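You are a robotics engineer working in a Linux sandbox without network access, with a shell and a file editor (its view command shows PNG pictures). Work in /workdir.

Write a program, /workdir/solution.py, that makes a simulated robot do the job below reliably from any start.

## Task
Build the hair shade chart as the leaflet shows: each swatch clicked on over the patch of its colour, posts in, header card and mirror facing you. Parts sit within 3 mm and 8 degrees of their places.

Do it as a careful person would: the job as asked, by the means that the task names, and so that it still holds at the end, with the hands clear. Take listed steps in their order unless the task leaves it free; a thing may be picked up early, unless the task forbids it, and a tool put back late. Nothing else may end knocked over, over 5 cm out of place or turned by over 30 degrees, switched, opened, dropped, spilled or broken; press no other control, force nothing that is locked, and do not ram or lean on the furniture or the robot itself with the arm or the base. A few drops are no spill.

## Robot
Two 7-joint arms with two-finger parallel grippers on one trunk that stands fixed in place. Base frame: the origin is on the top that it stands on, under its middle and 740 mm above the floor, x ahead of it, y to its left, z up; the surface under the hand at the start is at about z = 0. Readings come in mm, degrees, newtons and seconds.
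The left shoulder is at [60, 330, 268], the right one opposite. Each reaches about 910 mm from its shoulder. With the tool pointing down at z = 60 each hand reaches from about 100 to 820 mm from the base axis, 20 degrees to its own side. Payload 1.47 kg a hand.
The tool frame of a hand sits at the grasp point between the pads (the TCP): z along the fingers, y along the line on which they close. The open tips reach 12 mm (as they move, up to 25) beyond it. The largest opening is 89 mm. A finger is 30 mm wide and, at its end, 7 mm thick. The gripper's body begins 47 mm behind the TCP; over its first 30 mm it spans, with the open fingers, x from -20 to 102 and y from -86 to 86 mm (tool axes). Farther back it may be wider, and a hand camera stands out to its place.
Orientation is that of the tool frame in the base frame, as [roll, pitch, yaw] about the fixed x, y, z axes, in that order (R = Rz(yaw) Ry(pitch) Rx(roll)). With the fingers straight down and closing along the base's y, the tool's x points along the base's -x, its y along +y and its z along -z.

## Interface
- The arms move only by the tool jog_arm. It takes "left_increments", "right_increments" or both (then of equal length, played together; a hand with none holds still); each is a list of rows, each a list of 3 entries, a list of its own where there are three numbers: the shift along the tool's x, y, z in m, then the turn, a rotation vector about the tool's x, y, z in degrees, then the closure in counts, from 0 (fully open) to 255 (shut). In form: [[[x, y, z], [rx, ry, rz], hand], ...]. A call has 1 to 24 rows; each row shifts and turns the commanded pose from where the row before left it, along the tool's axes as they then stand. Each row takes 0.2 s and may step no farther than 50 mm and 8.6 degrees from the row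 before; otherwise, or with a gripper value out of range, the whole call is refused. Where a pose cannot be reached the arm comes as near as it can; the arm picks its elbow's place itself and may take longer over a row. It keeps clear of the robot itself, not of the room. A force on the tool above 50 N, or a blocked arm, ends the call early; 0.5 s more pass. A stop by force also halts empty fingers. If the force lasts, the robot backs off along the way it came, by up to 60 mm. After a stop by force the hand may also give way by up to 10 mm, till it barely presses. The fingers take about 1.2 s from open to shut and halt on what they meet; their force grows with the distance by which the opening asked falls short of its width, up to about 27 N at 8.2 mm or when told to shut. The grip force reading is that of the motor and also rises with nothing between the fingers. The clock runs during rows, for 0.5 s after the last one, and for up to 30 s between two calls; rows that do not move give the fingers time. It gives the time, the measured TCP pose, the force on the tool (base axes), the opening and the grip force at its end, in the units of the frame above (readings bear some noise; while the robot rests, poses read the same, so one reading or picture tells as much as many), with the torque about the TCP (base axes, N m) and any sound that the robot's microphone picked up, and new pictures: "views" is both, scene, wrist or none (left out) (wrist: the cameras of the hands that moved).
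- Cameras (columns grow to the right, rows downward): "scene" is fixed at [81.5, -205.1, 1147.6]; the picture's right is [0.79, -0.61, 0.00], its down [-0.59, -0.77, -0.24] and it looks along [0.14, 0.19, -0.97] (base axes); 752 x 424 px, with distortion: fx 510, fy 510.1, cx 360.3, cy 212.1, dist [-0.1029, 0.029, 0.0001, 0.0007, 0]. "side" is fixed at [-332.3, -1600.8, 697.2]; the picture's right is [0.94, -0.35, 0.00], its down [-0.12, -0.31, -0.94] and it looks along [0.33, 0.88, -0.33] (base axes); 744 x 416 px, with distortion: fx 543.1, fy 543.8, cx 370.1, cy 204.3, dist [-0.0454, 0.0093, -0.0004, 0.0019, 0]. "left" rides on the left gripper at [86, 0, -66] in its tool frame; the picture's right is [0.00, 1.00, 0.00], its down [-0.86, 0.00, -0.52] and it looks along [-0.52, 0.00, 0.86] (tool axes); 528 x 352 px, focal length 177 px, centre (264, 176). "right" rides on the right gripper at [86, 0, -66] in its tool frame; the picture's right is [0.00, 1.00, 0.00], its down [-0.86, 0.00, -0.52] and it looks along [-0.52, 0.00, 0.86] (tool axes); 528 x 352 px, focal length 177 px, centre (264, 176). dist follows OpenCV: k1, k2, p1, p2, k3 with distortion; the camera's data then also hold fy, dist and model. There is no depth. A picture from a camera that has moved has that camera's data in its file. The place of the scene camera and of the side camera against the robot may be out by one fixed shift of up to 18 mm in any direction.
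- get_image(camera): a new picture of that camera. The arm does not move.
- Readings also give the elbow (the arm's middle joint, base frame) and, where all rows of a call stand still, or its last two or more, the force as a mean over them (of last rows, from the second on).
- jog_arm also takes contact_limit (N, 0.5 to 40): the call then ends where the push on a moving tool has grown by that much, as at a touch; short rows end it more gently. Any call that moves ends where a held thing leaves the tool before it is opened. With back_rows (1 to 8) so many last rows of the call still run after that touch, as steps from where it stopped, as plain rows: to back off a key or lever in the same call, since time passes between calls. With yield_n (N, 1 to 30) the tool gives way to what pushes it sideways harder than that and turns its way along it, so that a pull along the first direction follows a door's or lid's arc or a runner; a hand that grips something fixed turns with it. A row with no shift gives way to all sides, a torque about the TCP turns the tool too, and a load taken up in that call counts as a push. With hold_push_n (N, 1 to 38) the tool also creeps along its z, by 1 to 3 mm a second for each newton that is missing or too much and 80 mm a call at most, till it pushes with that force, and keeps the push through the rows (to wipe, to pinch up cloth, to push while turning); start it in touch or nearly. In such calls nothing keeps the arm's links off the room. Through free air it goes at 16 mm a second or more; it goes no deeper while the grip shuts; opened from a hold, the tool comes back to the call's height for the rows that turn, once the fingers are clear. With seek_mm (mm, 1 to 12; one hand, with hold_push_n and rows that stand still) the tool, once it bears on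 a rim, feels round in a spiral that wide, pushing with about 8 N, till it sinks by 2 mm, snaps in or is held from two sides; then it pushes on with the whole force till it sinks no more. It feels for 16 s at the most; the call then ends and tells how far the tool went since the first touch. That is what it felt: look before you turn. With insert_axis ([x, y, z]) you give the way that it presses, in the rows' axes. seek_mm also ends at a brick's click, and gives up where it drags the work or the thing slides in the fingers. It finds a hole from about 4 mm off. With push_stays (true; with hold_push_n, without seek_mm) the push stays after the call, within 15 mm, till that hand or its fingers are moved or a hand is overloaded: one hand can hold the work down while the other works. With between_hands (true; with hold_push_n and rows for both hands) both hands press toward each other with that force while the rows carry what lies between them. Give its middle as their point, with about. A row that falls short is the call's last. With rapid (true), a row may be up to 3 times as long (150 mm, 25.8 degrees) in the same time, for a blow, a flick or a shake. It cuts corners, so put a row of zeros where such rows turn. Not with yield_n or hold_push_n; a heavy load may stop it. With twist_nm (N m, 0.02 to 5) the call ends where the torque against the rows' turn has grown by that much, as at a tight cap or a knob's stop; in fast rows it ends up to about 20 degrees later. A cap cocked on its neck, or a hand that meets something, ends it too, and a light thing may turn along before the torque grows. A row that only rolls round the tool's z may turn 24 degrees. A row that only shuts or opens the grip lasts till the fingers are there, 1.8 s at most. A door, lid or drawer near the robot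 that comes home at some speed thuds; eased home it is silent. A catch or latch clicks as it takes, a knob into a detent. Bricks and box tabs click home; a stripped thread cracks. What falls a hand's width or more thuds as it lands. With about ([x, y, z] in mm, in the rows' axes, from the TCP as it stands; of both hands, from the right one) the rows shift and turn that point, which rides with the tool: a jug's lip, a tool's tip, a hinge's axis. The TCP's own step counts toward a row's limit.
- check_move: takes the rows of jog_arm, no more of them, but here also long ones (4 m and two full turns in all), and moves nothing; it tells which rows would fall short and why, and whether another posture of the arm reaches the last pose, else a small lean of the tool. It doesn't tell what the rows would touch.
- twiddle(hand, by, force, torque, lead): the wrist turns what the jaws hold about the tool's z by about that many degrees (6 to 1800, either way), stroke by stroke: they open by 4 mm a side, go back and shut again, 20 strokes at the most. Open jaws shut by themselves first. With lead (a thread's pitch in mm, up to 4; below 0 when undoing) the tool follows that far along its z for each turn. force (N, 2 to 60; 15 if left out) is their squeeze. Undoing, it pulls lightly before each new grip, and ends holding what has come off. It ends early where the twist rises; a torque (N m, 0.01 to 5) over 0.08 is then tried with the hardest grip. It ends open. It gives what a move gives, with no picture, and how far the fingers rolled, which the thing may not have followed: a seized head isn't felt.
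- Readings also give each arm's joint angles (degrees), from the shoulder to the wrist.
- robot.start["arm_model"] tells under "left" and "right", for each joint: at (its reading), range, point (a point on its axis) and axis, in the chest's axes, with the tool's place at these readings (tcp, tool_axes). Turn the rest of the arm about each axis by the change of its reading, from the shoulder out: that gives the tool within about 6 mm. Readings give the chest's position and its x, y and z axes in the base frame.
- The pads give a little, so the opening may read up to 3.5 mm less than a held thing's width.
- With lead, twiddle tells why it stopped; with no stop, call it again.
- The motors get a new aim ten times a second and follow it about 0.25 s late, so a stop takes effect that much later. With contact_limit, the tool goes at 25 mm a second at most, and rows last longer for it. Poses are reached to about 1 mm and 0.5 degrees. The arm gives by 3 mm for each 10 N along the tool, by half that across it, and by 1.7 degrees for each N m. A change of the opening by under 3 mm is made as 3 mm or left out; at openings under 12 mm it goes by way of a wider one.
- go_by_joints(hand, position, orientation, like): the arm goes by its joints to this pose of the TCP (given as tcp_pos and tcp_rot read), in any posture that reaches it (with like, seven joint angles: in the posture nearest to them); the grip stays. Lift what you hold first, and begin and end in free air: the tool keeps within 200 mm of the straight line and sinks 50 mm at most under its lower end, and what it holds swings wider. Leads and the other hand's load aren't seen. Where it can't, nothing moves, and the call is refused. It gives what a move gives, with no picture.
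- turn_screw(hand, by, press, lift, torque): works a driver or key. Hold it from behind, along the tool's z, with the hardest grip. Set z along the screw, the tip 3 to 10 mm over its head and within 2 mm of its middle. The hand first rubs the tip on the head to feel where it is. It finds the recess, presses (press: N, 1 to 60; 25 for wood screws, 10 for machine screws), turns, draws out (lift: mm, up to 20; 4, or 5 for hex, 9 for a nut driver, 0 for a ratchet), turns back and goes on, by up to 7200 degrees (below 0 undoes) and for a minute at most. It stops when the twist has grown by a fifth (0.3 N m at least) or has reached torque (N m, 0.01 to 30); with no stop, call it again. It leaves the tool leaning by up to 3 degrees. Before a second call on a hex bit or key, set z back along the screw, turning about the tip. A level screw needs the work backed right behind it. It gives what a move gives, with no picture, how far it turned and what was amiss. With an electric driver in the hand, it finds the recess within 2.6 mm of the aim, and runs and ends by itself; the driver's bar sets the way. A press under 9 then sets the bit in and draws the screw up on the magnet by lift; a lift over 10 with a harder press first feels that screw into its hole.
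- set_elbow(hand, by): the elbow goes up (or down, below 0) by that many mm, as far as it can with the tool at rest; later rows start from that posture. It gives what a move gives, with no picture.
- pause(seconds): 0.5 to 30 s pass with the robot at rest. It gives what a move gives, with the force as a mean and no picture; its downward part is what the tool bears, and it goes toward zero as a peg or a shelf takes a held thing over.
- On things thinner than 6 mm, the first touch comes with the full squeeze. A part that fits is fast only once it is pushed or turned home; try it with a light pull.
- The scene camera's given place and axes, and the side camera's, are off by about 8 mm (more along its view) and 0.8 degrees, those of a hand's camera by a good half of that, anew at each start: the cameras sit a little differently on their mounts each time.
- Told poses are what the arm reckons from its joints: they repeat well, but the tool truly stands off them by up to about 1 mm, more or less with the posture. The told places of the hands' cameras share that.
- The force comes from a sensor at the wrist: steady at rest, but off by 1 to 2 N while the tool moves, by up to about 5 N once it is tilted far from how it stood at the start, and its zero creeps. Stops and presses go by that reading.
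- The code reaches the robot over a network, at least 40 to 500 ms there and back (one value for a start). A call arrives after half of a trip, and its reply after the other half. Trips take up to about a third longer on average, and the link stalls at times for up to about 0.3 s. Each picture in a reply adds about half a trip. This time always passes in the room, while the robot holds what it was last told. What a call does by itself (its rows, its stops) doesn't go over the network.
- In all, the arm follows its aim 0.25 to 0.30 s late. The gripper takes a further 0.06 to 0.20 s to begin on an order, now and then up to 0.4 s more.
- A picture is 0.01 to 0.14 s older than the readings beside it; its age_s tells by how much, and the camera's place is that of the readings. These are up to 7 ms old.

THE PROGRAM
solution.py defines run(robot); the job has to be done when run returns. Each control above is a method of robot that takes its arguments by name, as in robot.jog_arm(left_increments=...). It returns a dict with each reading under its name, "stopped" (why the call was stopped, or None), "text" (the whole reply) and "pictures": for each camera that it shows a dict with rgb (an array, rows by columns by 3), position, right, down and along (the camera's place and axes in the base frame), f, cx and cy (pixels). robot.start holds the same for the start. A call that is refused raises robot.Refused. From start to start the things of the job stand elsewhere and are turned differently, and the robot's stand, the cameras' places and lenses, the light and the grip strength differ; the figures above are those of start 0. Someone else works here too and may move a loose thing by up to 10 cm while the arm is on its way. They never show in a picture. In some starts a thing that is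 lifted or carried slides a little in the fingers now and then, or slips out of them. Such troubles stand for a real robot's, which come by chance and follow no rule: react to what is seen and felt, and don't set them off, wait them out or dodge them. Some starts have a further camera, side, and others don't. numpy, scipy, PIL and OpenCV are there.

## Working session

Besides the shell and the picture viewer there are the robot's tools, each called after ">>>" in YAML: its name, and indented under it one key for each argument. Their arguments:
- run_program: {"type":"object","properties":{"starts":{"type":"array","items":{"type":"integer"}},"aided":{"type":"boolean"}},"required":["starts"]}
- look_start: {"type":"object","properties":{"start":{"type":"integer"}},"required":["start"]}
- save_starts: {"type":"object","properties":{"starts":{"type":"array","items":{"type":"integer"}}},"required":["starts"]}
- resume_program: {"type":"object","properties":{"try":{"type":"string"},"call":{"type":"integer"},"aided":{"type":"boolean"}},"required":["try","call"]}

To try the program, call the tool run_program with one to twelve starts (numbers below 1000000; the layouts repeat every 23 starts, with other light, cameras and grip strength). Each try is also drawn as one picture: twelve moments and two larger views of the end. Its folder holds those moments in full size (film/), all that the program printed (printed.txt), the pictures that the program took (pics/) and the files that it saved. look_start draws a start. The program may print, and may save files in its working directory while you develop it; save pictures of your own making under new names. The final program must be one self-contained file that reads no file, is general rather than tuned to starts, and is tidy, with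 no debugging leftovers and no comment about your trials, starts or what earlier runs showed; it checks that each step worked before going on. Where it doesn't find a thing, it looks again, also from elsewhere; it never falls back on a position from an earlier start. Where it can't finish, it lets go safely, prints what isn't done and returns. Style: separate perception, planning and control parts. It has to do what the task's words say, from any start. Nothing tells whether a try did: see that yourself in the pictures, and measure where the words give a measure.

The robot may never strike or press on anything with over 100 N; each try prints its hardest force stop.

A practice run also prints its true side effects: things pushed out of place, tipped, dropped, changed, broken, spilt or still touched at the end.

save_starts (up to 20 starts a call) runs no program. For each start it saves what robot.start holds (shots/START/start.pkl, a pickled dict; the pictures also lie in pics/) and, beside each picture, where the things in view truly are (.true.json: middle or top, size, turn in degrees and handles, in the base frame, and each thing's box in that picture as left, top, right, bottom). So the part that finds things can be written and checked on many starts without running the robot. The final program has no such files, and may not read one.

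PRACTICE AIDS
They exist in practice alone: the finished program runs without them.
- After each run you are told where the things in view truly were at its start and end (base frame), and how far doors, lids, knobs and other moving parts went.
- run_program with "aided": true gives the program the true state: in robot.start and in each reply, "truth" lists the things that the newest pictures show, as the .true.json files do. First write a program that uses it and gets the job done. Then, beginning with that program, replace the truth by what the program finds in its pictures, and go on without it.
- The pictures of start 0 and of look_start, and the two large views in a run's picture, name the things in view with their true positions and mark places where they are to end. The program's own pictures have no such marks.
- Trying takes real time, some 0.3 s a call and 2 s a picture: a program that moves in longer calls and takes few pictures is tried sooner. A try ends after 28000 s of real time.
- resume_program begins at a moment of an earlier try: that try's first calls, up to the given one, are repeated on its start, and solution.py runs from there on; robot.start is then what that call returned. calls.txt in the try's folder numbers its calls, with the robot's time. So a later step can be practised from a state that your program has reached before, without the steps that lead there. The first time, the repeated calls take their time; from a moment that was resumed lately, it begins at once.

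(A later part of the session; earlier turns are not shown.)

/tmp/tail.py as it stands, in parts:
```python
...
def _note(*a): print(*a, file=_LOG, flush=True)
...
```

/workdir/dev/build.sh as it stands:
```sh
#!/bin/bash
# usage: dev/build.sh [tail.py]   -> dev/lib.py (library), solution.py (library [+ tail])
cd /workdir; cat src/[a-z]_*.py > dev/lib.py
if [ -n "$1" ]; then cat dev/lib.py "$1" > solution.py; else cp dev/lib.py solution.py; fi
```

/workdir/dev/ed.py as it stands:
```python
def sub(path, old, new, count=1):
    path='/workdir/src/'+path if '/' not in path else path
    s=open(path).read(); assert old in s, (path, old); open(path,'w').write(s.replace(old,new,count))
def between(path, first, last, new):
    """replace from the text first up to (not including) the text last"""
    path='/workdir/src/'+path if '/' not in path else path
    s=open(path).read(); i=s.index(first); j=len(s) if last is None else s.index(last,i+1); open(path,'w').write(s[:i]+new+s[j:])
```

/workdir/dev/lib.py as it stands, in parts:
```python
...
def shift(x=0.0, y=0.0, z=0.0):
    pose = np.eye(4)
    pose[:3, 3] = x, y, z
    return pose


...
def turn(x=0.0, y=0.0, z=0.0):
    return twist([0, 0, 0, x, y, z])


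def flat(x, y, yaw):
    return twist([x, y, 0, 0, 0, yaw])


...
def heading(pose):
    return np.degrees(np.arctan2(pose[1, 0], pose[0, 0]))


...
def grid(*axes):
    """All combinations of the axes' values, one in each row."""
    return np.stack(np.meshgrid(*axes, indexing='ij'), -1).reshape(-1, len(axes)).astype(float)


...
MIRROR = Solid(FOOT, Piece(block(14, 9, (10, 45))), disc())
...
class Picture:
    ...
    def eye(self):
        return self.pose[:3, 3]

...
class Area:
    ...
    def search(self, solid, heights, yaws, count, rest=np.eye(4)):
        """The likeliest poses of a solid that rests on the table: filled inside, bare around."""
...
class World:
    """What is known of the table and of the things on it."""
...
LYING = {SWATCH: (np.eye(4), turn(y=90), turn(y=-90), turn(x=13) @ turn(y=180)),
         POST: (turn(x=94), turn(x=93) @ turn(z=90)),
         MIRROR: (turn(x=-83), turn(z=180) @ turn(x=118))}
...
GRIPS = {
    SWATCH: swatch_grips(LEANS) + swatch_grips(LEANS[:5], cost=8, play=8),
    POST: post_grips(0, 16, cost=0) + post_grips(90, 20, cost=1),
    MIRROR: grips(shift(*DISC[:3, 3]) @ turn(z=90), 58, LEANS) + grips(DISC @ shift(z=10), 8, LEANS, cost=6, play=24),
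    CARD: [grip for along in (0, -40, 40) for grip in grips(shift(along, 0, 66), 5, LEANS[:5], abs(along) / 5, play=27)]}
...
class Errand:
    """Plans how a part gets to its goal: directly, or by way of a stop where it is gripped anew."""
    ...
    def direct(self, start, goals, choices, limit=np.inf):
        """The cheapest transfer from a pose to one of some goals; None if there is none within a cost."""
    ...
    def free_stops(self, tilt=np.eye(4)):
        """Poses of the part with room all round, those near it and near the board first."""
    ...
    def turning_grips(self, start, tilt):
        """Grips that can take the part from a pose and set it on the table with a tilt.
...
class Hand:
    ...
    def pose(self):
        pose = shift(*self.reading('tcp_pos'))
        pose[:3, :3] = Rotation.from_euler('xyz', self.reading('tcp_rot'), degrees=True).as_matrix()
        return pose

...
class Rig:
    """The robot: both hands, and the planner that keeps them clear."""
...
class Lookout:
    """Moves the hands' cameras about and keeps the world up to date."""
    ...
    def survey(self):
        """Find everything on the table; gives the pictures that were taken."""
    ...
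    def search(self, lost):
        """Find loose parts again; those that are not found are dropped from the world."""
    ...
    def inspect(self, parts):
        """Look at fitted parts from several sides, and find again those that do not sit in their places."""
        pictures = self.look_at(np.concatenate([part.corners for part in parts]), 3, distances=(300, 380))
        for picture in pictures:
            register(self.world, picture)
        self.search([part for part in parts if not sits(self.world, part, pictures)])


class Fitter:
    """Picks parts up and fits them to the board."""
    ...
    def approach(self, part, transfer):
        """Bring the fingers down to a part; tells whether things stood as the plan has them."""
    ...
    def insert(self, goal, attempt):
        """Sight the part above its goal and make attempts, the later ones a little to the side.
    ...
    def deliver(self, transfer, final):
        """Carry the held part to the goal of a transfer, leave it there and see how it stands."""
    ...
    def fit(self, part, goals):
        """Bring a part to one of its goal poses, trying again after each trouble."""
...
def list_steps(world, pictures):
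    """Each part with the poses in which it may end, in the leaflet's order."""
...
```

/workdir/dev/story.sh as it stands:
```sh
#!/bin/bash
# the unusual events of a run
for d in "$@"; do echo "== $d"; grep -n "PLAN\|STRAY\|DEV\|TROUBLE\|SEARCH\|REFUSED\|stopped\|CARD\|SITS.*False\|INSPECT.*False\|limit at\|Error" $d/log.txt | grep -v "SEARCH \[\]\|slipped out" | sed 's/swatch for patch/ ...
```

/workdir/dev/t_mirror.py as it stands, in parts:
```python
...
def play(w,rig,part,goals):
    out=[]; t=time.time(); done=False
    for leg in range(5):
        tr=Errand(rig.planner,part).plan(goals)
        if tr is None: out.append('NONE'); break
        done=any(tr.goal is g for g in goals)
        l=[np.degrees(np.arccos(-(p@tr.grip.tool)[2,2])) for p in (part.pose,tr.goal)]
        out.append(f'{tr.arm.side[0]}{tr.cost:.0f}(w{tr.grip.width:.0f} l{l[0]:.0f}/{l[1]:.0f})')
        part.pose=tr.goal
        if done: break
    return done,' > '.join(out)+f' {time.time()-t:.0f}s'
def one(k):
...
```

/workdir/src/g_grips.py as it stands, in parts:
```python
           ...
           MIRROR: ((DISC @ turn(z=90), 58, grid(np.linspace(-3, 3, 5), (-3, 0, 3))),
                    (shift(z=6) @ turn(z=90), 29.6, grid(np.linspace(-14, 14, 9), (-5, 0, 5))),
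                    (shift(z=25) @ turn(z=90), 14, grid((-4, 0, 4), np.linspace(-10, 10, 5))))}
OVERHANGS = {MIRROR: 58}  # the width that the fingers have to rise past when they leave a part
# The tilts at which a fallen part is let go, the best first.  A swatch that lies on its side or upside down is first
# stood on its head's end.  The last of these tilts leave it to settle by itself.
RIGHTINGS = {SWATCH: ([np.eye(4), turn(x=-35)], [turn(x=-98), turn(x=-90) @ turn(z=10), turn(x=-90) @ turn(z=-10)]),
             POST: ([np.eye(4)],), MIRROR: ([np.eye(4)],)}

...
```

```bash
cd /workdir && python3 - <<'E'
import sys; sys.path.insert(0,'dev')
from ed import *
sub('src/g_grips.py','''(-5, 0, 5))),
                    (shift(z=25) @ turn(z=90), 14, grid((-4, 0, 4), np.linspace(-10, 10, 5))))}''','''(-5, 0, 5))))}''')
sub('src/g_grips.py','''# stood on its head's end.  The last of these tilts leave it to settle by itself.''','''# stood on its head's end, and a mirror on its face is first laid on its back.  Some tilts leave it to settle by itself.''')
sub('src/g_grips.py','''MIRROR: ([np.eye(4)],)}''','''MIRROR: ([np.eye(4)], [turn(x=-125)])}''')
sub('dev/t_mirror.py','''        if done: break''','''        if done: break
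        if abs(part.pose[2,2]+0.574)<0.01: part.pose=flat(*part.pose[:2,3],heading(part.pose))@LYING[MIRROR][0]; part.pose[2,3]=15.3''')
E
dev/build.sh dev/tail_log.py; timeout 570 python3 dev/t_mirror.py 0 48 | grep -e "-0.5\]\|NONE\|of"
```

```text
4 033_start104 [165. -92.] [-0.   0.9 -0.5]@27 l39(w30 l33/84) > r18(w58 l33/50) > r1(w58 l0/0) 8s
13 033_start101 [527. 375.] [ 0.   0.9 -0.5]@26 l58(w30 l45/72) > l19(w58 l25/58) > l1(w58 l0/0) 12s
14 033_start102 [510. 183.] [ 0.   0.9 -0.5]@26 l73(w30 l33/84) > r18(w58 l33/50) > r1(w58 l0/0) 9s
16 033_start104 [487. -91.] [ 0.   0.9 -0.5]@26 r45(w30 l33/84) > l19(w58 l25/58) > l1(w58 l0/0) 14s
17 033_start105 [250. -98.] [ 0.   0.9 -0.5]@26 l88(w30 l33/84) > r18(w58 l33/50) > r1(w58 l0/0) 14s
19 033_start107 [285. 371.] [ 0.   0.9 -0.5]@26 l51(w30 l33/84) > r19(w58 l33/50) > l2(w58 l15/15) 10s
20 033_start108 [ 206. -292.] [ 0.   0.9 -0.5]@26 r51(w30 l33/84) > l19(w58 l33/50) > l2(w58 l0/0) 5s
22 033_start110 [ 249. -108.] [ 0.   0.9 -0.5]@26 l39(w30 l33/84) > l23(w58 l25/58) > l1(w58 l0/0) 12s
23 033_start111 [82. 91.] [ 0.   0.9 -0.5]@26 r29(w30 l0/0) > r39(w30 l33/84) > r6(w58 l15/27) > r18(w58 l33/50) > r1(w58 l0/0) 22s
25 033_start101 [  63. -189.] [ 0.   0.9 -0.5]@26 l57(w30 l56/61) > l19(w58 l25/58) > r1(w58 l0/0) 11s
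26 033_start102 [ 425. -178.] [ 0.   0.9 -0.5]@26 r3(w30 l0/0) > r41(w30 l33/84) > l19(w58 l33/50) > l2(w58 l0/0) 13s
28 033_start104 [ -21. -156.] [ 0.   0.9 -0.5]@26 l39(w30 l33/84) > r51(w30 l25/58) > r3(w58 l15/15) 7s
29 033_start105 [40. 94.] [ 0.   0.9 -0.5]@26 r4(w30 l0/0) > l52(w30 l33/84) > l6(w58 l15/27) > l18(w58 l33/50) > l1(w58 l0/0) 21s
31 033_start107 [ 603. -195.] [ 0.   0.9 -0.5]@26 l54(w30 l33/84) > l71(w58 l25/58) > r1(w58 l0/0) 23s
32 033_start108 [113.  37.] [ 0.   0.9 -0.5]@26 r42(w30 l33/84) > l19(w58 l33/50) > l2(w58 l0/0) 12s
34 033_start110 [589. 355.] [ 0.   0.9 -0.5]@26 l39(w30 l33/84) > l19(w58 l33/50) > l1(w58 l0/0) 5s
35 033_start111 [306. 259.] [ 0.   0.9 -0.5]@26 r42(w30 l33/84) > l18(w58 l25/58) > l1(w58 l0/0) 12s
37 033_start101 [ 118. -104.] [ 0.   0.9 -0.5]@26 l4(w30 l0/0) > l41(w30 l33/84) > l9(w30 l15/27) > l39(w58 l45/38) > l1(w58 l0/0) 23s
38 033_start102 [ 327. -200.] [ 0.   0.9 -0.5]@26 r42(w30 l33/84) > l19(w58 l33/50) > l1(w58 l0/0) 5s
40 033_start104 [ 440. -116.] [ 0.   0.9 -0.5]@26 r42(w30 l33/84) > l19(w58 l33/50) > r1(w58 l0/0) 13s
41 033_start105 [637. 267.] [ 0.   0.9 -0.5]@26 l22(w58 l0/0) > l44(w30 l33/84) > l41(w58 l0/83) > l1(w58 l0/0) 25s
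43 033_start107 [ 438. -211.] [ 0.   0.9 -0.5]@26 r42(w30 l33/84) > l19(w58 l33/50) > l1(w58 l0/0) 8s
44 033_start108 [  88. -170.] [ 0.   0.9 -0.5]@26 r39(w30 l33/84) > l18(w58 l25/58) > l1(w58 l0/0) 9s
46 033_start110 [ 457. -202.] [ 0.   0.9 -0.5]@26 l39(w30 l33/84) > r27(w58 l25/58) > l1(w58 l0/0) 7s
47 033_start111 [497. 157.] [ 0.   0.9 -0.5]@26 l60(w30 l33/84) > l28(w58 l0/83) > l1(w58 l0/0) 8s
47 of 48
```

```bash
cd /workdir && cat > dev/tail_mirror.py <<'E'


# ---- dev: lay the mirror on its face, then fit it alone; pretend once that the leaflet has moved
def _run(robot):
    world = World(); rig = Rig(robot, world); lookout = Lookout(rig, world); fitter = Fitter(rig, world, lookout)
    part, goals = list_steps(world, lookout.survey())[-1]
    tilt = turn(x=62)
    for _ in range(3):
        e = Errand(rig.planner, part)
        tr = e.direct(part.pose, e.free_stops(tilt), e.turning_grips(part.pose, tilt))
        if tr is None: tr = e.direct(part.pose, e.free_stops(), GRIPS[MIRROR])
        if fitter.approach(part, tr):
            fitter.deliver(tr, False)
            if part.fallen: break
    lookout.search([part]); _note('DEV LAID')
    moved = Lookout.leaflet_moved; count = [0]
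    def fake(self):
        count[0] += 1
        return moved(self) or count[0] == 2
    Lookout.leaflet_moved = fake
    fitter.fit(part, goals)
    lookout.inspect([part]); print('mirror fitted', part.fitted)
E
cat dev/tail_log.py dev/tail_mirror.py > /tmp/tail.py; dev/build.sh /tmp/tail.py
```

```text
(no output)
```

>>> run_program:
  starts: [100,101,104,105,108,110]

```text
start 100: the program ran to its end; ended at 442 s after 201 calls; force stops 0; side effects: none; picture: runs/034_start100/film.png
truly, at the start (base frame, mm): grooved post middle [158.0, -15.0, 52.0], turned 43.0 degrees; grooved post middle [95.0, -94.0, 52.0], turned -135.0 degrees; header card middle [465.0, 410.0, 47.0], turned -90.0 degrees; small mirror middle [483.0, -120.0, 47.0], turned 165.0 degrees; black hair swatch middle [465.0, -235.0, 9.0], turned 13.0 degrees; brown hair swatch middle [397.0, 327.0, 9.0], turned 148.0 degrees; gold hair swatch middle [645.0, -253.0, 9.0], turned -126.0 degrees; silver hair swatch middle [233.0, 385.0, 9.0], turned 35.0 degrees; purple hair swatch middle [360.0, -220.0, 9.0], turned 169.0 degrees; red hair swatch middle [356.0, 414.0, 9.0], turned -64.0 degrees; orange hair swatch middle [605.0, 323.0, 9.0], turned 75.0 degrees; pink hair swatch middle [211.0, -337.0, 9.0], turned 85.0 degrees; leaflet middle [651.0, 35.0, 133.0], turned -92.0 degrees
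truly, at the end (base frame, mm): grooved post middle [158.0, -15.0, 52.0], turned 43.0 degrees; grooved post middle [95.0, -94.0, 52.0], turned -135.0 degrees; header card middle [465.0, 410.0, 47.0], turned -90.0 degrees; small mirror middle [315.0, -23.0, 53.0], turned -90.0 degrees; black hair swatch middle [465.0, -235.0, 9.0], turned 13.0 degrees; brown hair swatch middle [397.0, 327.0, 9.0], turned 148.0 degrees; gold hair swatch middle [645.0, -253.0, 9.0], turned -126.0 degrees; silver hair swatch middle [233.0, 385.0, 9.0], turned 35.0 degrees; purple hair swatch middle [360.0, -220.0, 9.0], turned 169.0 degrees; red hair swatch middle [356.0, 414.0, 9.0], turned -64.0 degrees; orange hair swatch middle [605.0, 323.0, 9.0], turned 75.0 degrees; pink hair swatch middle [211.0, -337.0, 9.0], turned 85.0 degrees; leaflet middle [651.0, 35.0, 133.0], turned -92.0 degrees
mirror fitted True

start 101: the program ran to its end; ended at 770 s after 299 calls; force stops 0; side effects: none; picture: runs/034_start101/film.png
truly, at the start (base frame, mm): grooved post middle [217.0, -306.0, 52.0], turned -143.0 degrees; grooved post middle [480.0, -218.0, 52.0], turned -173.0 degrees; header card middle [415.0, 460.0, 47.0], turned -90.0 degrees; small mirror middle [380.0, -314.0, 47.0], turned -38.0 degrees; black hair swatch middle [116.0, 109.0, 9.0], turned 169.0 degrees; brown hair swatch middle [294.0, 405.0, 9.0], turned -29.0 degrees; gold hair swatch middle [270.0, -77.0, 9.0], turned -66.0 degrees; silver hair swatch middle [182.0, 488.0, 9.0], turned -153.0 degrees; purple hair swatch middle [333.0, -151.0, 9.0], turned 97.0 degrees; red hair swatch middle [202.0, 319.0, 9.0], turned -142.0 degrees; orange hair swatch middle [331.0, 574.0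, 9.0], turned 155.0 degrees; pink hair swatch middle [121.0, -154.0, 9.0], turned 6.0 degrees; sealed tint gloves carton middle [630.0, -400.0, 45.0], turned -82.0 degrees; leaflet middle [582.0, 37.0, 133.0], turned -97.0 degrees; sealed cotton pads carton middle [630.0, -680.0, 45.0], turned -89.0 degrees
truly, at the end (base frame, mm): grooved post middle [217.0, -306.0, 52.0], turned -143.0 degrees; grooved post middle [480.0, -218.0, 52.0], turned -173.0 degrees; header card middle [415.0, 460.0, 47.0], turned -90.0 degrees; small mirror middle [266.0, 27.0, 53.0], turned -90.0 degrees; black hair swatch middle [116.0, 109.0, 9.0], turned 169.0 degrees; brown hair swatch middle [294.0, 405.0, 9.0], turned -29.0 degrees; gold hair swatch middle [270.0, -77.0, 9.0], turned -66.0 degrees; silver hair swatch middle [182.0, 488.0, 9.0], turned -153.0 degrees; purple hair swatch middle [333.0, -151.0, 9.0], turned 97.0 degrees; red hair swatch middle [202.0, 319.0, 9.0], turned -142.0 degrees; orange hair swatch middle [331.0, 574.0, 9.0], turned 155.0 degrees; pink hair swatch middle [121.0, -154.0, 9.0], turned 6.0 degrees; leaflet middle [582.0, 37.0, 133.0], turned -97.0 degrees
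mirror fitted True

start 104: the program ran to its end; ended at 576 s after 247 calls; force stops 0; side effects: none; picture: runs/034_start104/film.png
truly, at the start (base frame, mm): grooved post middle [381.0, -136.0, 52.0], turned -80.0 degrees; grooved post middle [346.0, -276.0, 52.0], turned 27.0 degrees; header card middle [415.0, 460.0, 47.0], turned -90.0 degrees; small mirror middle [243.0, -230.0, 47.0], turned 134.0 degrees; black hair swatch middle [20.0, -117.0, 9.0], turned 22.0 degrees; brown hair swatch middle [227.0, 390.0, 9.0], turned 133.0 degrees; gold hair swatch middle [300.0, -100.0, 9.0], turned -179.0 degrees; silver hair swatch middle [32.0, 434.0, 9.0], turned -20.0 degrees; purple hair swatch middle [437.0, -270.0, 9.0], turned -49.0 degrees; red hair swatch middle [206.0, 593.0, 9.0], turned 68.0 degrees; orange hair swatch middle [32.0, 214.0, 9.0], turned 120.0 degrees; pink hair swatch middle [327.0, -387.0, 9.0], turned -77.0 degrees; leaflet middle [592.0, 164.0, 133.0], turned -84.0 degrees; sealed tint gloves carton middle [630.0, -400.0, 45.0], turned -82.0 degrees
truly, at the end (base frame, mm): grooved post middle [381.0, -136.0, 52.0], turned -80.0 degrees; grooved post middle [346.0, -276.0, 52.0], turned 27.0 degrees; header card middle [415.0, 460.0, 47.0], turned -90.0 degrees; small mirror middle [266.0, 26.0, 53.0], turned -91.0 degrees; black hair swatch middle [20.0, -117.0, 9.0], turned 22.0 degrees; brown hair swatch middle [227.0, 390.0, 9.0], turned 133.0 degrees; gold hair swatch middle [300.0, -100.0, 9.0], turned -179.0 degrees; silver hair swatch middle [32.0, 434.0, 9.0], turned -20.0 degrees; purple hair swatch middle [437.0, -270.0, 9.0], turned -49.0 degrees; red hair swatch middle [206.0,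 593.0, 9.0], turned 68.0 degrees; orange hair swatch middle [32.0, 214.0, 9.0], turned 120.0 degrees; pink hair swatch middle [327.0, -387.0, 9.0], turned -77.0 degrees; leaflet middle [592.0, 164.0, 133.0], turned -84.0 degrees
mirror fitted True

start 105: the program ran to its end; ended at 543 s after 234 calls; force stops 0; side effects: none; picture: runs/034_start105/film.png
truly, at the start (base frame, mm): grooved post middle [381.0, -255.0, 52.0], turned 40.0 degrees; grooved post middle [164.0, -337.0, 52.0], turned -141.0 degrees; header card middle [465.0, 410.0, 47.0], turned -90.0 degrees; small mirror middle [531.0, -269.0, 47.0], turned 170.0 degrees; black hair swatch middle [255.0, -235.0, 9.0], turned -159.0 degrees; brown hair swatch middle [318.0, 324.0, 9.0], turned -26.0 degrees; gold hair swatch middle [143.0, 36.0, 9.0], turned -149.0 degrees; silver hair swatch middle [94.0, 430.0, 9.0], turned -5.0 degrees; purple hair swatch middle [337.0, -127.0, 9.0], turned 79.0 degrees; red hair swatch middle [273.0, 539.0, 9.0], turned -101.0 degrees; orange hair swatch middle [98.0, 167.0, 9.0], turned -74.0 degrees; pink hair swatch middle [389.0, -345.0, 9.0], turned -13.0 degrees; leaflet middle [652.0, 8.0, 133.0], turned -87.0 degrees; sealed tint gloves carton middle [680.0, -450.0, 45.0], turned -82.0 degrees
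truly, at the end (base frame, mm): grooved post middle [381.0, -255.0, 52.0], turned 40.0 degrees; grooved post middle [164.0, -337.0, 52.0], turned -141.0 degrees; header card middle [465.0, 410.0, 47.0], turned -90.0 degrees; small mirror middle [316.0, -23.0, 53.0], turned -90.0 degrees; black hair swatch middle [255.0, -235.0, 9.0], turned -159.0 degrees; brown hair swatch middle [318.0, 324.0, 9.0], turned -26.0 degrees; gold hair swatch middle [143.0, 36.0, 9.0], turned -149.0 degrees; silver hair swatch middle [94.0, 430.0, 9.0], turned -5.0 degrees; purple hair swatch middle [337.0, -127.0, 9.0], turned 79.0 degrees; red hair swatch middle [273.0, 539.0, 9.0], turned -101.0 degrees; orange hair swatch middle [98.0, 167.0, 9.0], turned -74.0 degrees; pink hair swatch middle [389.0, -345.0, 9.0], turned -13.0 degrees; leaflet middle [652.0, 8.0, 133.0], turned -87.0 degrees
mirror fitted True

start 108: the program ran to its end; ended at 418 s after 208 calls; force stops 0; side effects: none; picture: runs/034_start108/film.png
truly, at the start (base frame, mm): grooved post middle [358.0, -185.0, 52.0], turned -48.0 degrees; grooved post middle [326.0, -479.0, 52.0], turned -11.0 degrees; header card middle [465.0, 310.0, 47.0], turned -90.0 degrees; small mirror middle [385.0, -400.0, 47.0], turned -41.0 degrees; black hair swatch middle [503.0, -392.0, 9.0], turned 143.0 degrees; brown hair swatch middle [342.0, 211.0, 9.0], turned -46.0 degrees; gold hair swatch middle [278.0, -242.0, 9.0], turned 146.0 degrees; silver hair swatch middle [367.0, 309.0, 9.0], turned -30.0 degrees; purple hair swatch middle [536.0, -535.0, 9.0], turned 55.0 degrees; red hair swatch middle [258.0, 459.0, 9.0], turned 137.0 degrees; orange hair swatch middle [246.0, 199.0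, 9.0], turned 102.0 degrees; pink hair swatch middle [130.0, -90.0, 9.0], turned -118.0 degrees; leaflet middle [596.0, -66.0, 133.0], turned -94.0 degrees
truly, at the end (base frame, mm): grooved post middle [358.0, -185.0, 52.0], turned -48.0 degrees; grooved post middle [326.0, -479.0, 52.0], turned -11.0 degrees; header card middle [465.0, 310.0, 47.0], turned -90.0 degrees; small mirror middle [315.0, -124.0, 53.0], turned -91.0 degrees; black hair swatch middle [503.0, -392.0, 9.0], turned 143.0 degrees; brown hair swatch middle [342.0, 211.0, 9.0], turned -46.0 degrees; gold hair swatch middle [278.0, -242.0, 9.0], turned 146.0 degrees; silver hair swatch middle [367.0, 309.0, 9.0], turned -30.0 degrees; purple hair swatch middle [536.0, -535.0, 9.0], turned 55.0 degrees; red hair swatch middle [258.0, 459.0, 9.0], turned 137.0 degrees; orange hair swatch middle [246.0, 199.0, 9.0], turned 102.0 degrees; pink hair swatch middle [130.0, -90.0, 9.0], turned -118.0 degrees; leaflet middle [595.0, -14.0, 133.0], turned -91.0 degrees
mirror fitted True

start 110: the program ran to its end; ended at 516 s after 222 calls; force stops 0; side effects: none; picture: runs/034_start110/film.png
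truly, at the start (base frame, mm): grooved post middle [496.0, -107.0, 52.0], turned -108.0 degrees; grooved post middle [250.0, -235.0, 52.0], turned 179.0 degrees; header card middle [465.0, 410.0, 47.0], turned -90.0 degrees; small mirror middle [176.0, -365.0, 47.0], turned 83.0 degrees; black hair swatch middle [158.0, -24.0, 9.0], turned 31.0 degrees; brown hair swatch middle [541.0, 395.0, 9.0], turned -139.0 degrees; gold hair swatch middle [317.0, -151.0, 9.0], turned -64.0 degrees; silver hair swatch middle [233.0, 300.0, 9.0], turned 176.0 degrees; purple hair swatch middle [473.0, -224.0, 9.0], turned -116.0 degrees; red hair swatch middle [548.0, 534.0, 9.0], turned 78.0 degrees; orange hair swatch middle [362.0, 495.0, 9.0], turned 145.0 degrees; pink hair swatch middle [401.0, -311.0, 9.0], turned 75.0 degrees; leaflet middle [651.0, -30.0, 133.0], turned -93.0 degrees
truly, at the end (base frame, mm): grooved post middle [496.0, -107.0, 52.0], turned -108.0 degrees; grooved post middle [250.0, -235.0, 52.0], turned 179.0 degrees; header card middle [465.0, 410.0, 47.0], turned -90.0 degrees; small mirror middle [315.0, -24.0, 53.0], turned -90.0 degrees; black hair swatch middle [158.0, -24.0, 9.0], turned 31.0 degrees; brown hair swatch middle [541.0, 395.0, 9.0], turned -139.0 degrees; gold hair swatch middle [317.0, -151.0, 9.0], turned -64.0 degrees; silver hair swatch middle [233.0, 300.0, 9.0], turned 176.0 degrees; purple hair swatch middle [473.0, -224.0, 9.0], turned -116.0 degrees; red hair swatch middle [548.0, 534.0, 9.0], turned 78.0 degrees; orange hair swatch middle [362.0, 495.0, 9.0], turned 145.0 degrees; pink hair swatch middle [401.0, -311.0, 9.0], turned 75.0 degrees; leaflet middle [651.0, -30.0, 133.0], turned -93.0 degrees
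mirror fitted True
```

```bash
cd /workdir && W=150 dev/story.sh runs/034_* | grep -v SEARCH | sed 's/TRUE-EST.*//' ; grep -n "sameness\|LARGE" runs/034_start108/log.txt; grep -c "thud" runs/034_*/log.txt
```

```text
== runs/034_start100
21:TROUBLE there is no clear way for the right arm
36:CARD [466.4 410.    3.7] h-89.9 t1.3
81:STRAY mirror [ 452.7 -134.6   27.5] h160.7 t61.8 [0.0, 0.88, -0.47] 0.92 
93:STRAY mirror [ 452.8 -134.6   27.4] h160.8 t62.0 [0.01, 0.88, -0.47] 0.91 
94:DEV LAID
96:PLAN mirror [ 452.8 -134.6   27.4] h160.8 t62.0 left grip 29.6 lean 33 84 TAIL c39.1 -> [ 403.4 -126.5   73.6] h-64.2 t55.0
112:REFUSED it found no way there; nothing moved [ 396.  -130.   123.5] (array([ 59. ,  54.1,   1.7,  52.6, -25.5,  96.3, -46.4]), array([ 79.1,  48.3
130:STRAY mirror [ 370.5 -100.5   16.2] h-99.7 t84.8 [0.01, -1.0, 0.09] 0.92 
140:STRAY mirror [ 370.7 -100.5   14.1] h-99.7 t81.6 [-0.01, -0.99, 0.15] 0.88 
141:PLAN mirror [ 370.7 -100.5   14.1] h-99.7 t81.6 left grip 58 lean 33 48 TAIL c18.6 -> [ 254.2 -146.6    0. ] h-9.7 t0.0
165:TROUBLE there is no clear way for the right arm
189:PLAN mirror [370.1 -99.7  14.1] h-99.7 t81.6 left grip 58 lean 33 48 TAIL c18.6 -> [ 254.2 -146.6    0. ] h-9.7 t0.0
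221:STRAY mirror [ 255.5 -146.4    0. ] h-9.5 t0.0 [0.0, 0.0, 1.0] 0.96 
== runs/034_start101
49:CARD [416.5 459.3   4. ] h-90.1 t1.1
101:STRAY mirror [ 331.7 -281.    27.8] h142.6 t61.4 [-0.01, 0.88, -0.48] 0.85 
114:STRAY mirror [ 331.9 -281.2   27.6] h142.7 t61.6 [-0.01, 0.88, -0.48] 0.83 
115:DEV LAID
117:PLAN mirror [ 331.9 -281.2   27.6] h142.7 t61.6 left grip 29.6 lean 0 0 TAIL c4.1 -> [ 347.3 -224.1   25.9] h-37.3 t62.0
149:STRAY mirror [ 346.3 -223.4   26.7] h-36.5 t62.4 [-0.01, 0.89, -0.46] 0.82 
161:STRAY mirror [ 346.4 -223.5   27. ] h-36.7 t61.8 [-0.01, 0.88, -0.47] 0.77 
162:PLAN mirror [ 346.4 -223.5   27. ] h-36.7 t61.8 left grip 29.6 lean 33 83 TAIL c40.9 -> [ 281.7 -200.9   73.6] h143.3 t55.0
197:TROUBLE there is no clear way for the right arm
209:PLAN mirror [ 346.8 -224.5   27. ] h-37.5 t61.8 left grip 29.6 lean 33 83 TAIL c40.7 -> [ 282.1 -201.2   73.6] h142.5 t55.0
228:STRAY mirror [ 419.9 -247.5   26.5] h-45.6 t62.1 [-0.02, 0.88, -0.47] 0.95 
241:STRAY mirror [ 419.5 -247.3   27.3] h-45.0 t61.6 [-0.03, 0.88, -0.48] 0.79 
242:PLAN mirror [ 419.5 -247.3   27.3] h-45.0 t61.6 right grip 29.6 lean 1 0 TAIL c5.0 -> [ 380.5 -303.3   25.9] h180.0 t62.0
269:STRAY mirror [ 380.6 -302.2   27.6] h-178.3 t63.1 [-0.03, 0.89, -0.45] 0.81 
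279:STRAY mirror [ 380.4 -302.    27.2] h-178.5 t62.4 [-0.02, 0.89, -0.46] 0.81 
280:PLAN mirror [ 380.4 -302.    27.2] h-178.5 t62.4 right grip 29.6 lean 33 84 TAIL c47.1 -> [ 289.6 -223.9   73.6] h-178.5 t55.0
311:STRAY mirror [ 260.8 -201.5   15.5] h-154.4 t83.0 [-0.0, -0.99, 0.12] 0.89 
324:STRAY mirror [ 260.5 -201.2   15.3] h-154.3 t83.7 [0.01, -0.99, 0.11] 0.79 
325:PLAN mirror [ 260.5 -201.2   15.3] h-154.3 t83.7 right grip 58 lean 45 38 TAIL c26.5 -> [ 322.4 -253.9    0. ] h160.7 t0.0
353:STRAY mirror [ 322.4 -253.2    0. ] h161.5 t0.0 [0.0, 0.0, 1.0] 0.73 
== runs/034_start104
40:CARD [413.6 462.3   3.9] h-89.9 t0.6
82:TROUBLE there is no clear way for the left arm
88:STRAY mirror [ 270.  -237.1   27.8] h178.9 t61.3 [-0.01, 0.88, -0.48] 0.82 
100:STRAY mirror [ 270.3 -237.3   26.7] h179.2 t62.1 [-0.02, 0.88, -0.47] 0.83 
101:DEV LAID
103:PLAN mirror [ 270.3 -237.3   26.7] h179.2 t62.1 left grip 29.6 lean 1 0 TAIL c6.9 -> [178.4 -49.4  25.9] h-0.8 t62.0
134:STRAY mirror [180.1 -47.2  26.5] h0.5 t62.2 [0.0, 0.88, -0.47] 0.84 
144:STRAY mirror [180.4 -47.3  26.6] h-0.3 t62.1 [0.01, 0.88, -0.47] 0.81 
145:PLAN mirror [180.4 -47.3  26.6] h-0.3 t62.1 right grip 29.6 lean 33 84 TAIL c54.9 -> [ 268.  -178.2   73.6] h179.7 t55.0
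195:PLAN mirror [179.6 -48.9  26.6] h0.2 t62.1 right grip 29.6 lean 33 84 TAIL c54.9 -> [ 267.7 -178.2   73.6] h-179.8 t55.0
210:REFUSED it found no way there; nothing moved [ 327.7 -170.   183.5] (array([ 62.1,   8. ,  11.9, 132.9, -11.3,  71.5,  -9.4]), array([ 90.5,  34.3
227:TROUBLE there is no clear way for the left arm
233:STRAY mirror [ 305.2 -155.    15.4] h142.1 t84.4 [0.01, -1.0, 0.1] 0.78 
245:STRAY mirror [ 305.3 -155.3   15.4] h141.9 t83.9 [0.02, -0.99, 0.11] 0.76 
246:PLAN mirror [ 305.3 -155.3   15.4] h141.9 t83.9 left grip 58 lean 25 58 TAIL c19.2 -> [183.4 -92.9   0. ] h96.9 t0.0
280:STRAY mirror [185.6 -92.7   0. ] h97.9 t0.0 [0.0, 0.0, 1.0] 0.85 
== runs/034_start105
33:CARD [466.2 409.6   4. ] h-90.0 t0.8
78:STRAY mirror [ 464.  -226.5   27.7] h166.9 t61.8 [-0.01, 0.88, -0.47] 0.95 
88:STRAY mirror [ 464.  -226.3   27.7] h166.6 t61.7 [0.0, 0.88, -0.47] 0.93 
89:DEV LAID
91:PLAN mirror [ 464.  -226.3   27.7] h166.6 t61.7 right grip 29.6 lean 0 0 TAIL c3.5 -> [ 486.6 -157.9   25.9] h-13.4 t62.0
117:STRAY mirror [ 487.7 -157.4   27.4] h-12.4 t62.2 [-0.0, 0.88, -0.47] 0.92 
127:STRAY mirror [ 487.7 -157.4   27.3] h-12.2 t62.6 [-0.0, 0.89, -0.46] 0.91 
128:PLAN mirror [ 487.7 -157.4   27.3] h-12.2 t62.6 left grip 29.6 lean 33 84 TAIL c39.6 -> [573.8 343.7  73.6] h167.8 t55.0
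152:TROUBLE there is no clear way for the right arm
171:PLAN mirror [ 486.  -157.5   27.3] h-12.0 t62.6 left grip 29.6 lean 33 84 TAIL c39.6 -> [573.7 343.7  73.6] h168.0 t55.0
199:STRAY mirror [536.  367.4  15.4] h-150.0 t83.2 [-0.0, -0.99, 0.12] 0.93 
210:STRAY mirror [536.1 367.6  15.3] h-150.3 t83.3 [-0.01, -0.99, 0.12] 0.93 
211:PLAN mirror [536.1 367.6  15.3] h-150.3 t83.3 left grip 58 lean 15 26 TAIL c5.6 -> [557.  305.1  73.6] h-15.3 t55.0
238:STRAY mirror [571.9 268.8  14.7] h1.6 t82.8 [0.02, -0.99, 0.13] 0.95 
249:STRAY mirror [571.7 269.1  15. ] h1.6 t82.9 [0.02, -0.99, 0.12] 0.94 
250:PLAN mirror [571.7 269.1  15. ] h1.6 t82.9 left grip 58 lean 33 49 TAIL c18.6 -> [570.2 313.2   0. ] h136.6 t0.0
277:STRAY mirror [569.7 313.7   0. ] h138.6 t0.0 [0.0, 0.0, 1.0] 0.96 
== runs/034_start108
39:CARD [465.  309.1   4. ] h-90.1 t0.0
89:STRAY mirror [ 354.9 -386.2   27.7] h135.3 t62.1 [-0.02, 0.88, -0.47] 0.96 
99:STRAY mirror [ 355.  -386.3   27.8] h135.2 t62.0 [-0.0, 0.88, -0.47] 0.95 
100:DEV LAID
102:PLAN mirror [ 355.  -386.3   27.8] h135.2 t62.0 right grip 29.6 lean 33 84 TAIL c73.7 -> [ 371.1 -360.7   73.6] h45.2 t55.0
114:REFUSED it found no way there; nothing moved [ 407.3 -315.   177.5] (array([-24.7, -33.8,  -3.2, 167.6,  44.3,  44.5,  75.3]), array([ 27.6,  69.9
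137:STRAY mirror [ 375.5 -365.7   15.3] h44.6 t83.2 [-0.01, -0.99, 0.12] 0.95 
147:STRAY mirror [ 375.3 -365.7   15.3] h44.6 t83.2 [-0.01, -0.99, 0.12] 0.88 
148:PLAN mirror [ 375.3 -365.7   15.3] h44.6 t83.2 left grip 58 lean 33 50 TAIL c19.3 -> [ 290.  -361.9    0. ] h134.6 t0.0
193:PLAN mirror [ 376.  -365.2   15.3] h44.9 t83.2 left grip 58 lean 33 50 TAIL c19.3 -> [ 380.  -331.9    0. ] h134.9 t0.0
205:REFUSED it found no way there; nothing moved [ 383.5 -328.4  233.4] (array([ 70.9,  39.3,  -4. ,  97.7, -37.2,  15.3,  56.5]), array([49.8, 55.2, 
225:STRAY mirror [ 380.1 -332.2    0. ] h133.8 t0.0 [0.0, 0.0, 1.0] 0.9 
== runs/034_start110
38:CARD [468.3 411.1   4. ] h-89.9 t3.2
110:STRAY mirror [ 370.7 -421.2   27. ] h80.4 t62.5 [0.01, 0.89, -0.46] 0.92 
120:STRAY mirror [ 370.8 -421.    27.1] h80.3 t62.6 [0.02, 0.89, -0.46] 0.9 
121:DEV LAID
123:PLAN mirror [ 370.8 -421.    27.1] h80.3 t62.6 right grip 58 lean 33 84 TAIL c99.1 -> [ 461.5 -456.8    0. ] h-9.7 t0.0
135:REFUSED it found no way there; nothing moved [ 467.4 -422.5  115.4] (array([-13.8,  15.6,  -0.5, 103. ,  -1.6,  94.4,  -4.8]), array([ 51.4,  41.8
157:STRAY mirror [ 482.5 -435.4   15.2] h-14.1 t83.5 [0.0, -0.99, 0.11] 0.92 
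167:STRAY mirror [ 482.7 -435.5   15.3] h-13.8 t83.4 [-0.0, -0.99, 0.11] 0.92 
168:PLAN mirror [ 482.7 -435.5   15.3] h-13.8 t83.4 right grip 58 lean 33 50 TAIL c18.6 -> [ 467.3 -418.4    0. ] h121.2 t0.0
204:TROUBLE there is no clear way for the right arm
207:TROUBLE there is no clear way for the right arm
220:PLAN mirror [ 482.1 -435.7   15.3] h-13.7 t83.4 right grip 58 lean 33 50 TAIL c18.6 -> [ 467.2 -418.4    0. ] h121.3 t0.0
249:STRAY mirror [ 468.4 -418.9    0. ] h121.3 t0.0 [0.0, 0.0, 1.0] 0.85 
37:LARGE [499.9 -59.2   0. ] h-94.1 t0.0
38:LARGE [465.5 309.3   0. ] h90.0 t0.0
70:   sameness 0.99
110:   sameness 0.99
158:   sameness 0.12
191:LARGE [498.8 -12.5   0. ] h-91.5 t0.0
202:   sameness 0.99
236:   sameness 0.99
runs/034_start100/log.txt:0
runs/034_start101/log.txt:0
runs/034_start104/log.txt:0
runs/034_start105/log.txt:0
runs/034_start108/log.txt:0
runs/034_start110/log.txt:0
```

```bash
cd /workdir && grep -c "no clear way" runs/03[2-4]_*/log.txt | tr '\n' ' '; echo; sed -n 209,227p runs/034_start101/log.txt | cut -c1-250; sed -n 123,145p runs/034_start110/log.txt | cut -c1-250
```

```text
runs/032_start117/log.txt:0 runs/032_start120/log.txt:1 runs/032_start128/log.txt:0 runs/032_start132/log.txt:1 runs/032_start133/log.txt:1 runs/032_start134/log.txt:0 runs/033_start100/log.txt:1 runs/033_start101/log.txt:1 runs/033_start102/log.txt:0 runs/033_start103/log.txt:0 runs/033_start104/log.txt:1 runs/033_start105/log.txt:0 runs/033_start106/log.txt:1 runs/033_start107/log.txt:0 runs/033_start108/log.txt:0 runs/033_start109/log.txt:0 runs/033_start110/log.txt:0 runs/033_start111/log.txt:1 runs/034_start100/log.txt:2 runs/034_start101/log.txt:1 runs/034_start104/log.txt:2 runs/034_start105/log.txt:1 runs/034_start108/log.txt:0 runs/034_start110/log.txt:2 
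PLAN mirror [ 346.8 -224.5   27. ] h-37.5 t61.8 left grip 29.6 lean 33 83 TAIL cost 40.7 = g37.5 p0.0 q1.7 -> [ 282.1 -201.2   73.6] h142.5 t55.0
  #168 441s jo l [309.5 286.3 630.6] F [ 0.4 -0.2 -0.1] T [0.01, 0.07, 0.01] w 44.4    
  #169 444s go r [144.8  90.9 396.6] F [ 0.1  0.2 -0.5] T [-0.03, 0.03, 0.02] w 88.9    
  #170 446s go r [ 280.7 -202.1  630. ] F [-0.1  0.2 -0.6] T [-0.01, -0.06, -0.01] w 88.9    
  #171 448s go l [448.9  -1.8 452.2] F [ 0.6 -0.7  0.1] T [0.05, 0.08, -0.02] w 44.4    
  #172 450s go l [ 348.2 -223.3  143. ] F [ 0.3 -0.3 -0.1] T [0.02, 0.02, -0.02] w 44.4    
  #173 picture 52 left [ 415.6 -133.   156.7]
     fit [-0.5  1.   1.9 -0.   0.4 -0.2] 0.06
SEARCH ['mirror']
  #174 453s jo l [ 348.6 -223.   143.4] F [ 0.1 -0.3  0. ] T [0.02, 0.01, -0.01] w 88.9    
  #175 454s go l [ 348.1 -209.9  211.1] F [0.2 0.1 0.3] T [0.01, 0.02, 0.0] w 88.9    
  #176 picture 53 left [ 400.  -115.8  246.2]
  #177 458s go l [ 311.8 -245.8  217.4] F [ 0.4  0.1 -0.1] T [-0.02, 0.07, 0.0] w 88.9    
  #178 picture 54 left [ 359.5 -322.4  287.7]
  #179 461s go l [ 263.1 -259.   210.5] F [ 0.2 -0.1  0. ] T [0.0, 0.07, 0.0] w 88.9    
  #180 picture 55 left [ 155.4 -262.3  245.9]
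   board offset [ 0.  0.  0.  0.  0. -0.]
   board offset [-0.2 -0.2 -0.2  0.  -0.  -0.1]
   board offset [ 0.  -0.8 -0.1 -0.   0.   0.1]
PLAN mirror [ 370.8 -421.    27.1] h80.3 t62.6 right grip 58 lean 33 84 TAIL cost 99.1 = g82.0 p0.0 q16.3 -> [ 461.5 -456.8    0. ] h-9.7 t0.0
  #96 239s jo r [ 427.  -406.1  178.8] F [ 0.9 -0.2  0.1] T [0.03, 0.13, 0.01] w 72.9    
  #97 242s go r [ 441.8 -435.7  140. ] F [0.4 0.2 0. ] T [-0.02, 0.04, 0.02] w 72.9    
  #98 picture 33 right [ 551.7 -452.1  150.4]
     fit [-0.6  0.1  0.2  0.   0.2 -0.1] 0.82
  #99 244s jo r [ 441.8 -435.6  139.9] F [0.5 0.1 0.1] T [-0.02, 0.05, 0.02] w 72.9    
  #100 249s jo r [ 442.2 -434.1   28.5] F [0.8 0.1 0.3] T [-0.02, 0.08, 0.02] w 72.9 {'contact_limit': 5.0}   
  #101 picture 34 scene
   sameness 1.0
  #102 252s jo r [ 442.3 -434.1   28.9] F [0.7 0.  0.5] T [-0.02, 0.06, 0.03] w 55.6    
  #103 254s jo r [ 442.3 -433.7   81.2] F [ 0.9 -0.1 -0.7] T [0.0, 0.11, 0.01] w 55.6    
  #104 255s go r [ 442.4 -434.9  191.6] F [ 0.9  0.2 -0.5] T [-0.03, 0.11, 0.03] w 55.6    
REFUSED it found no way there; nothing moved [ 467.4 -422.5  115.4] (array([-13.8,  15.6,  -0.5, 103. ,  -1.6,  94.4,  -4.8]), array([ 51.4,  41.8, -35. , 118.4, -47.3,  82.4, 146.4]), array([25.6, 67.1, 64.2, 25.9, 22.9, 28.6, 13.1]))
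  #105 258s go r [ 423.7 -436.3  106.8] F [ 0.6  0.2 -0.4] T [-0.02, 0.0, 0.0] w 55.1    
  #106 261s go r [ 467.2 -422.5  115.6] F [ 0.8 -0.2 -0.3] T [0.01, -0.01, -0.1] w 55.1    
TROUBLE the mirror slipped out
TROUBLE the mirror slipped out
TROUBLE the mirror slipped out
  #107 262s jo r [ 467.  -422.4  115.5] F [ 0.7 -0.1  0. ] T [-0.01, -0.01, -0.07] w 65.9    
  #108 264s jo r [ 467.1 -422.2  175.2] F [ 0.7  0.1 -0.3] T [-0.06, 0.0, -0.08] w 65.9    
SEARCH ['mirror']
  #109 266s jo r [ 467.3 -422.2  175. ] F [ 0.8  0.1 -0.1] T [-0.04, -0.01, -0.09] w 88.8    
  #110 267s go r [ 467.3 -422.4  285.1] F [ 0.9  0.3 -0.5] T [-0.09, -0.01, -0.12] w 88.8    
```

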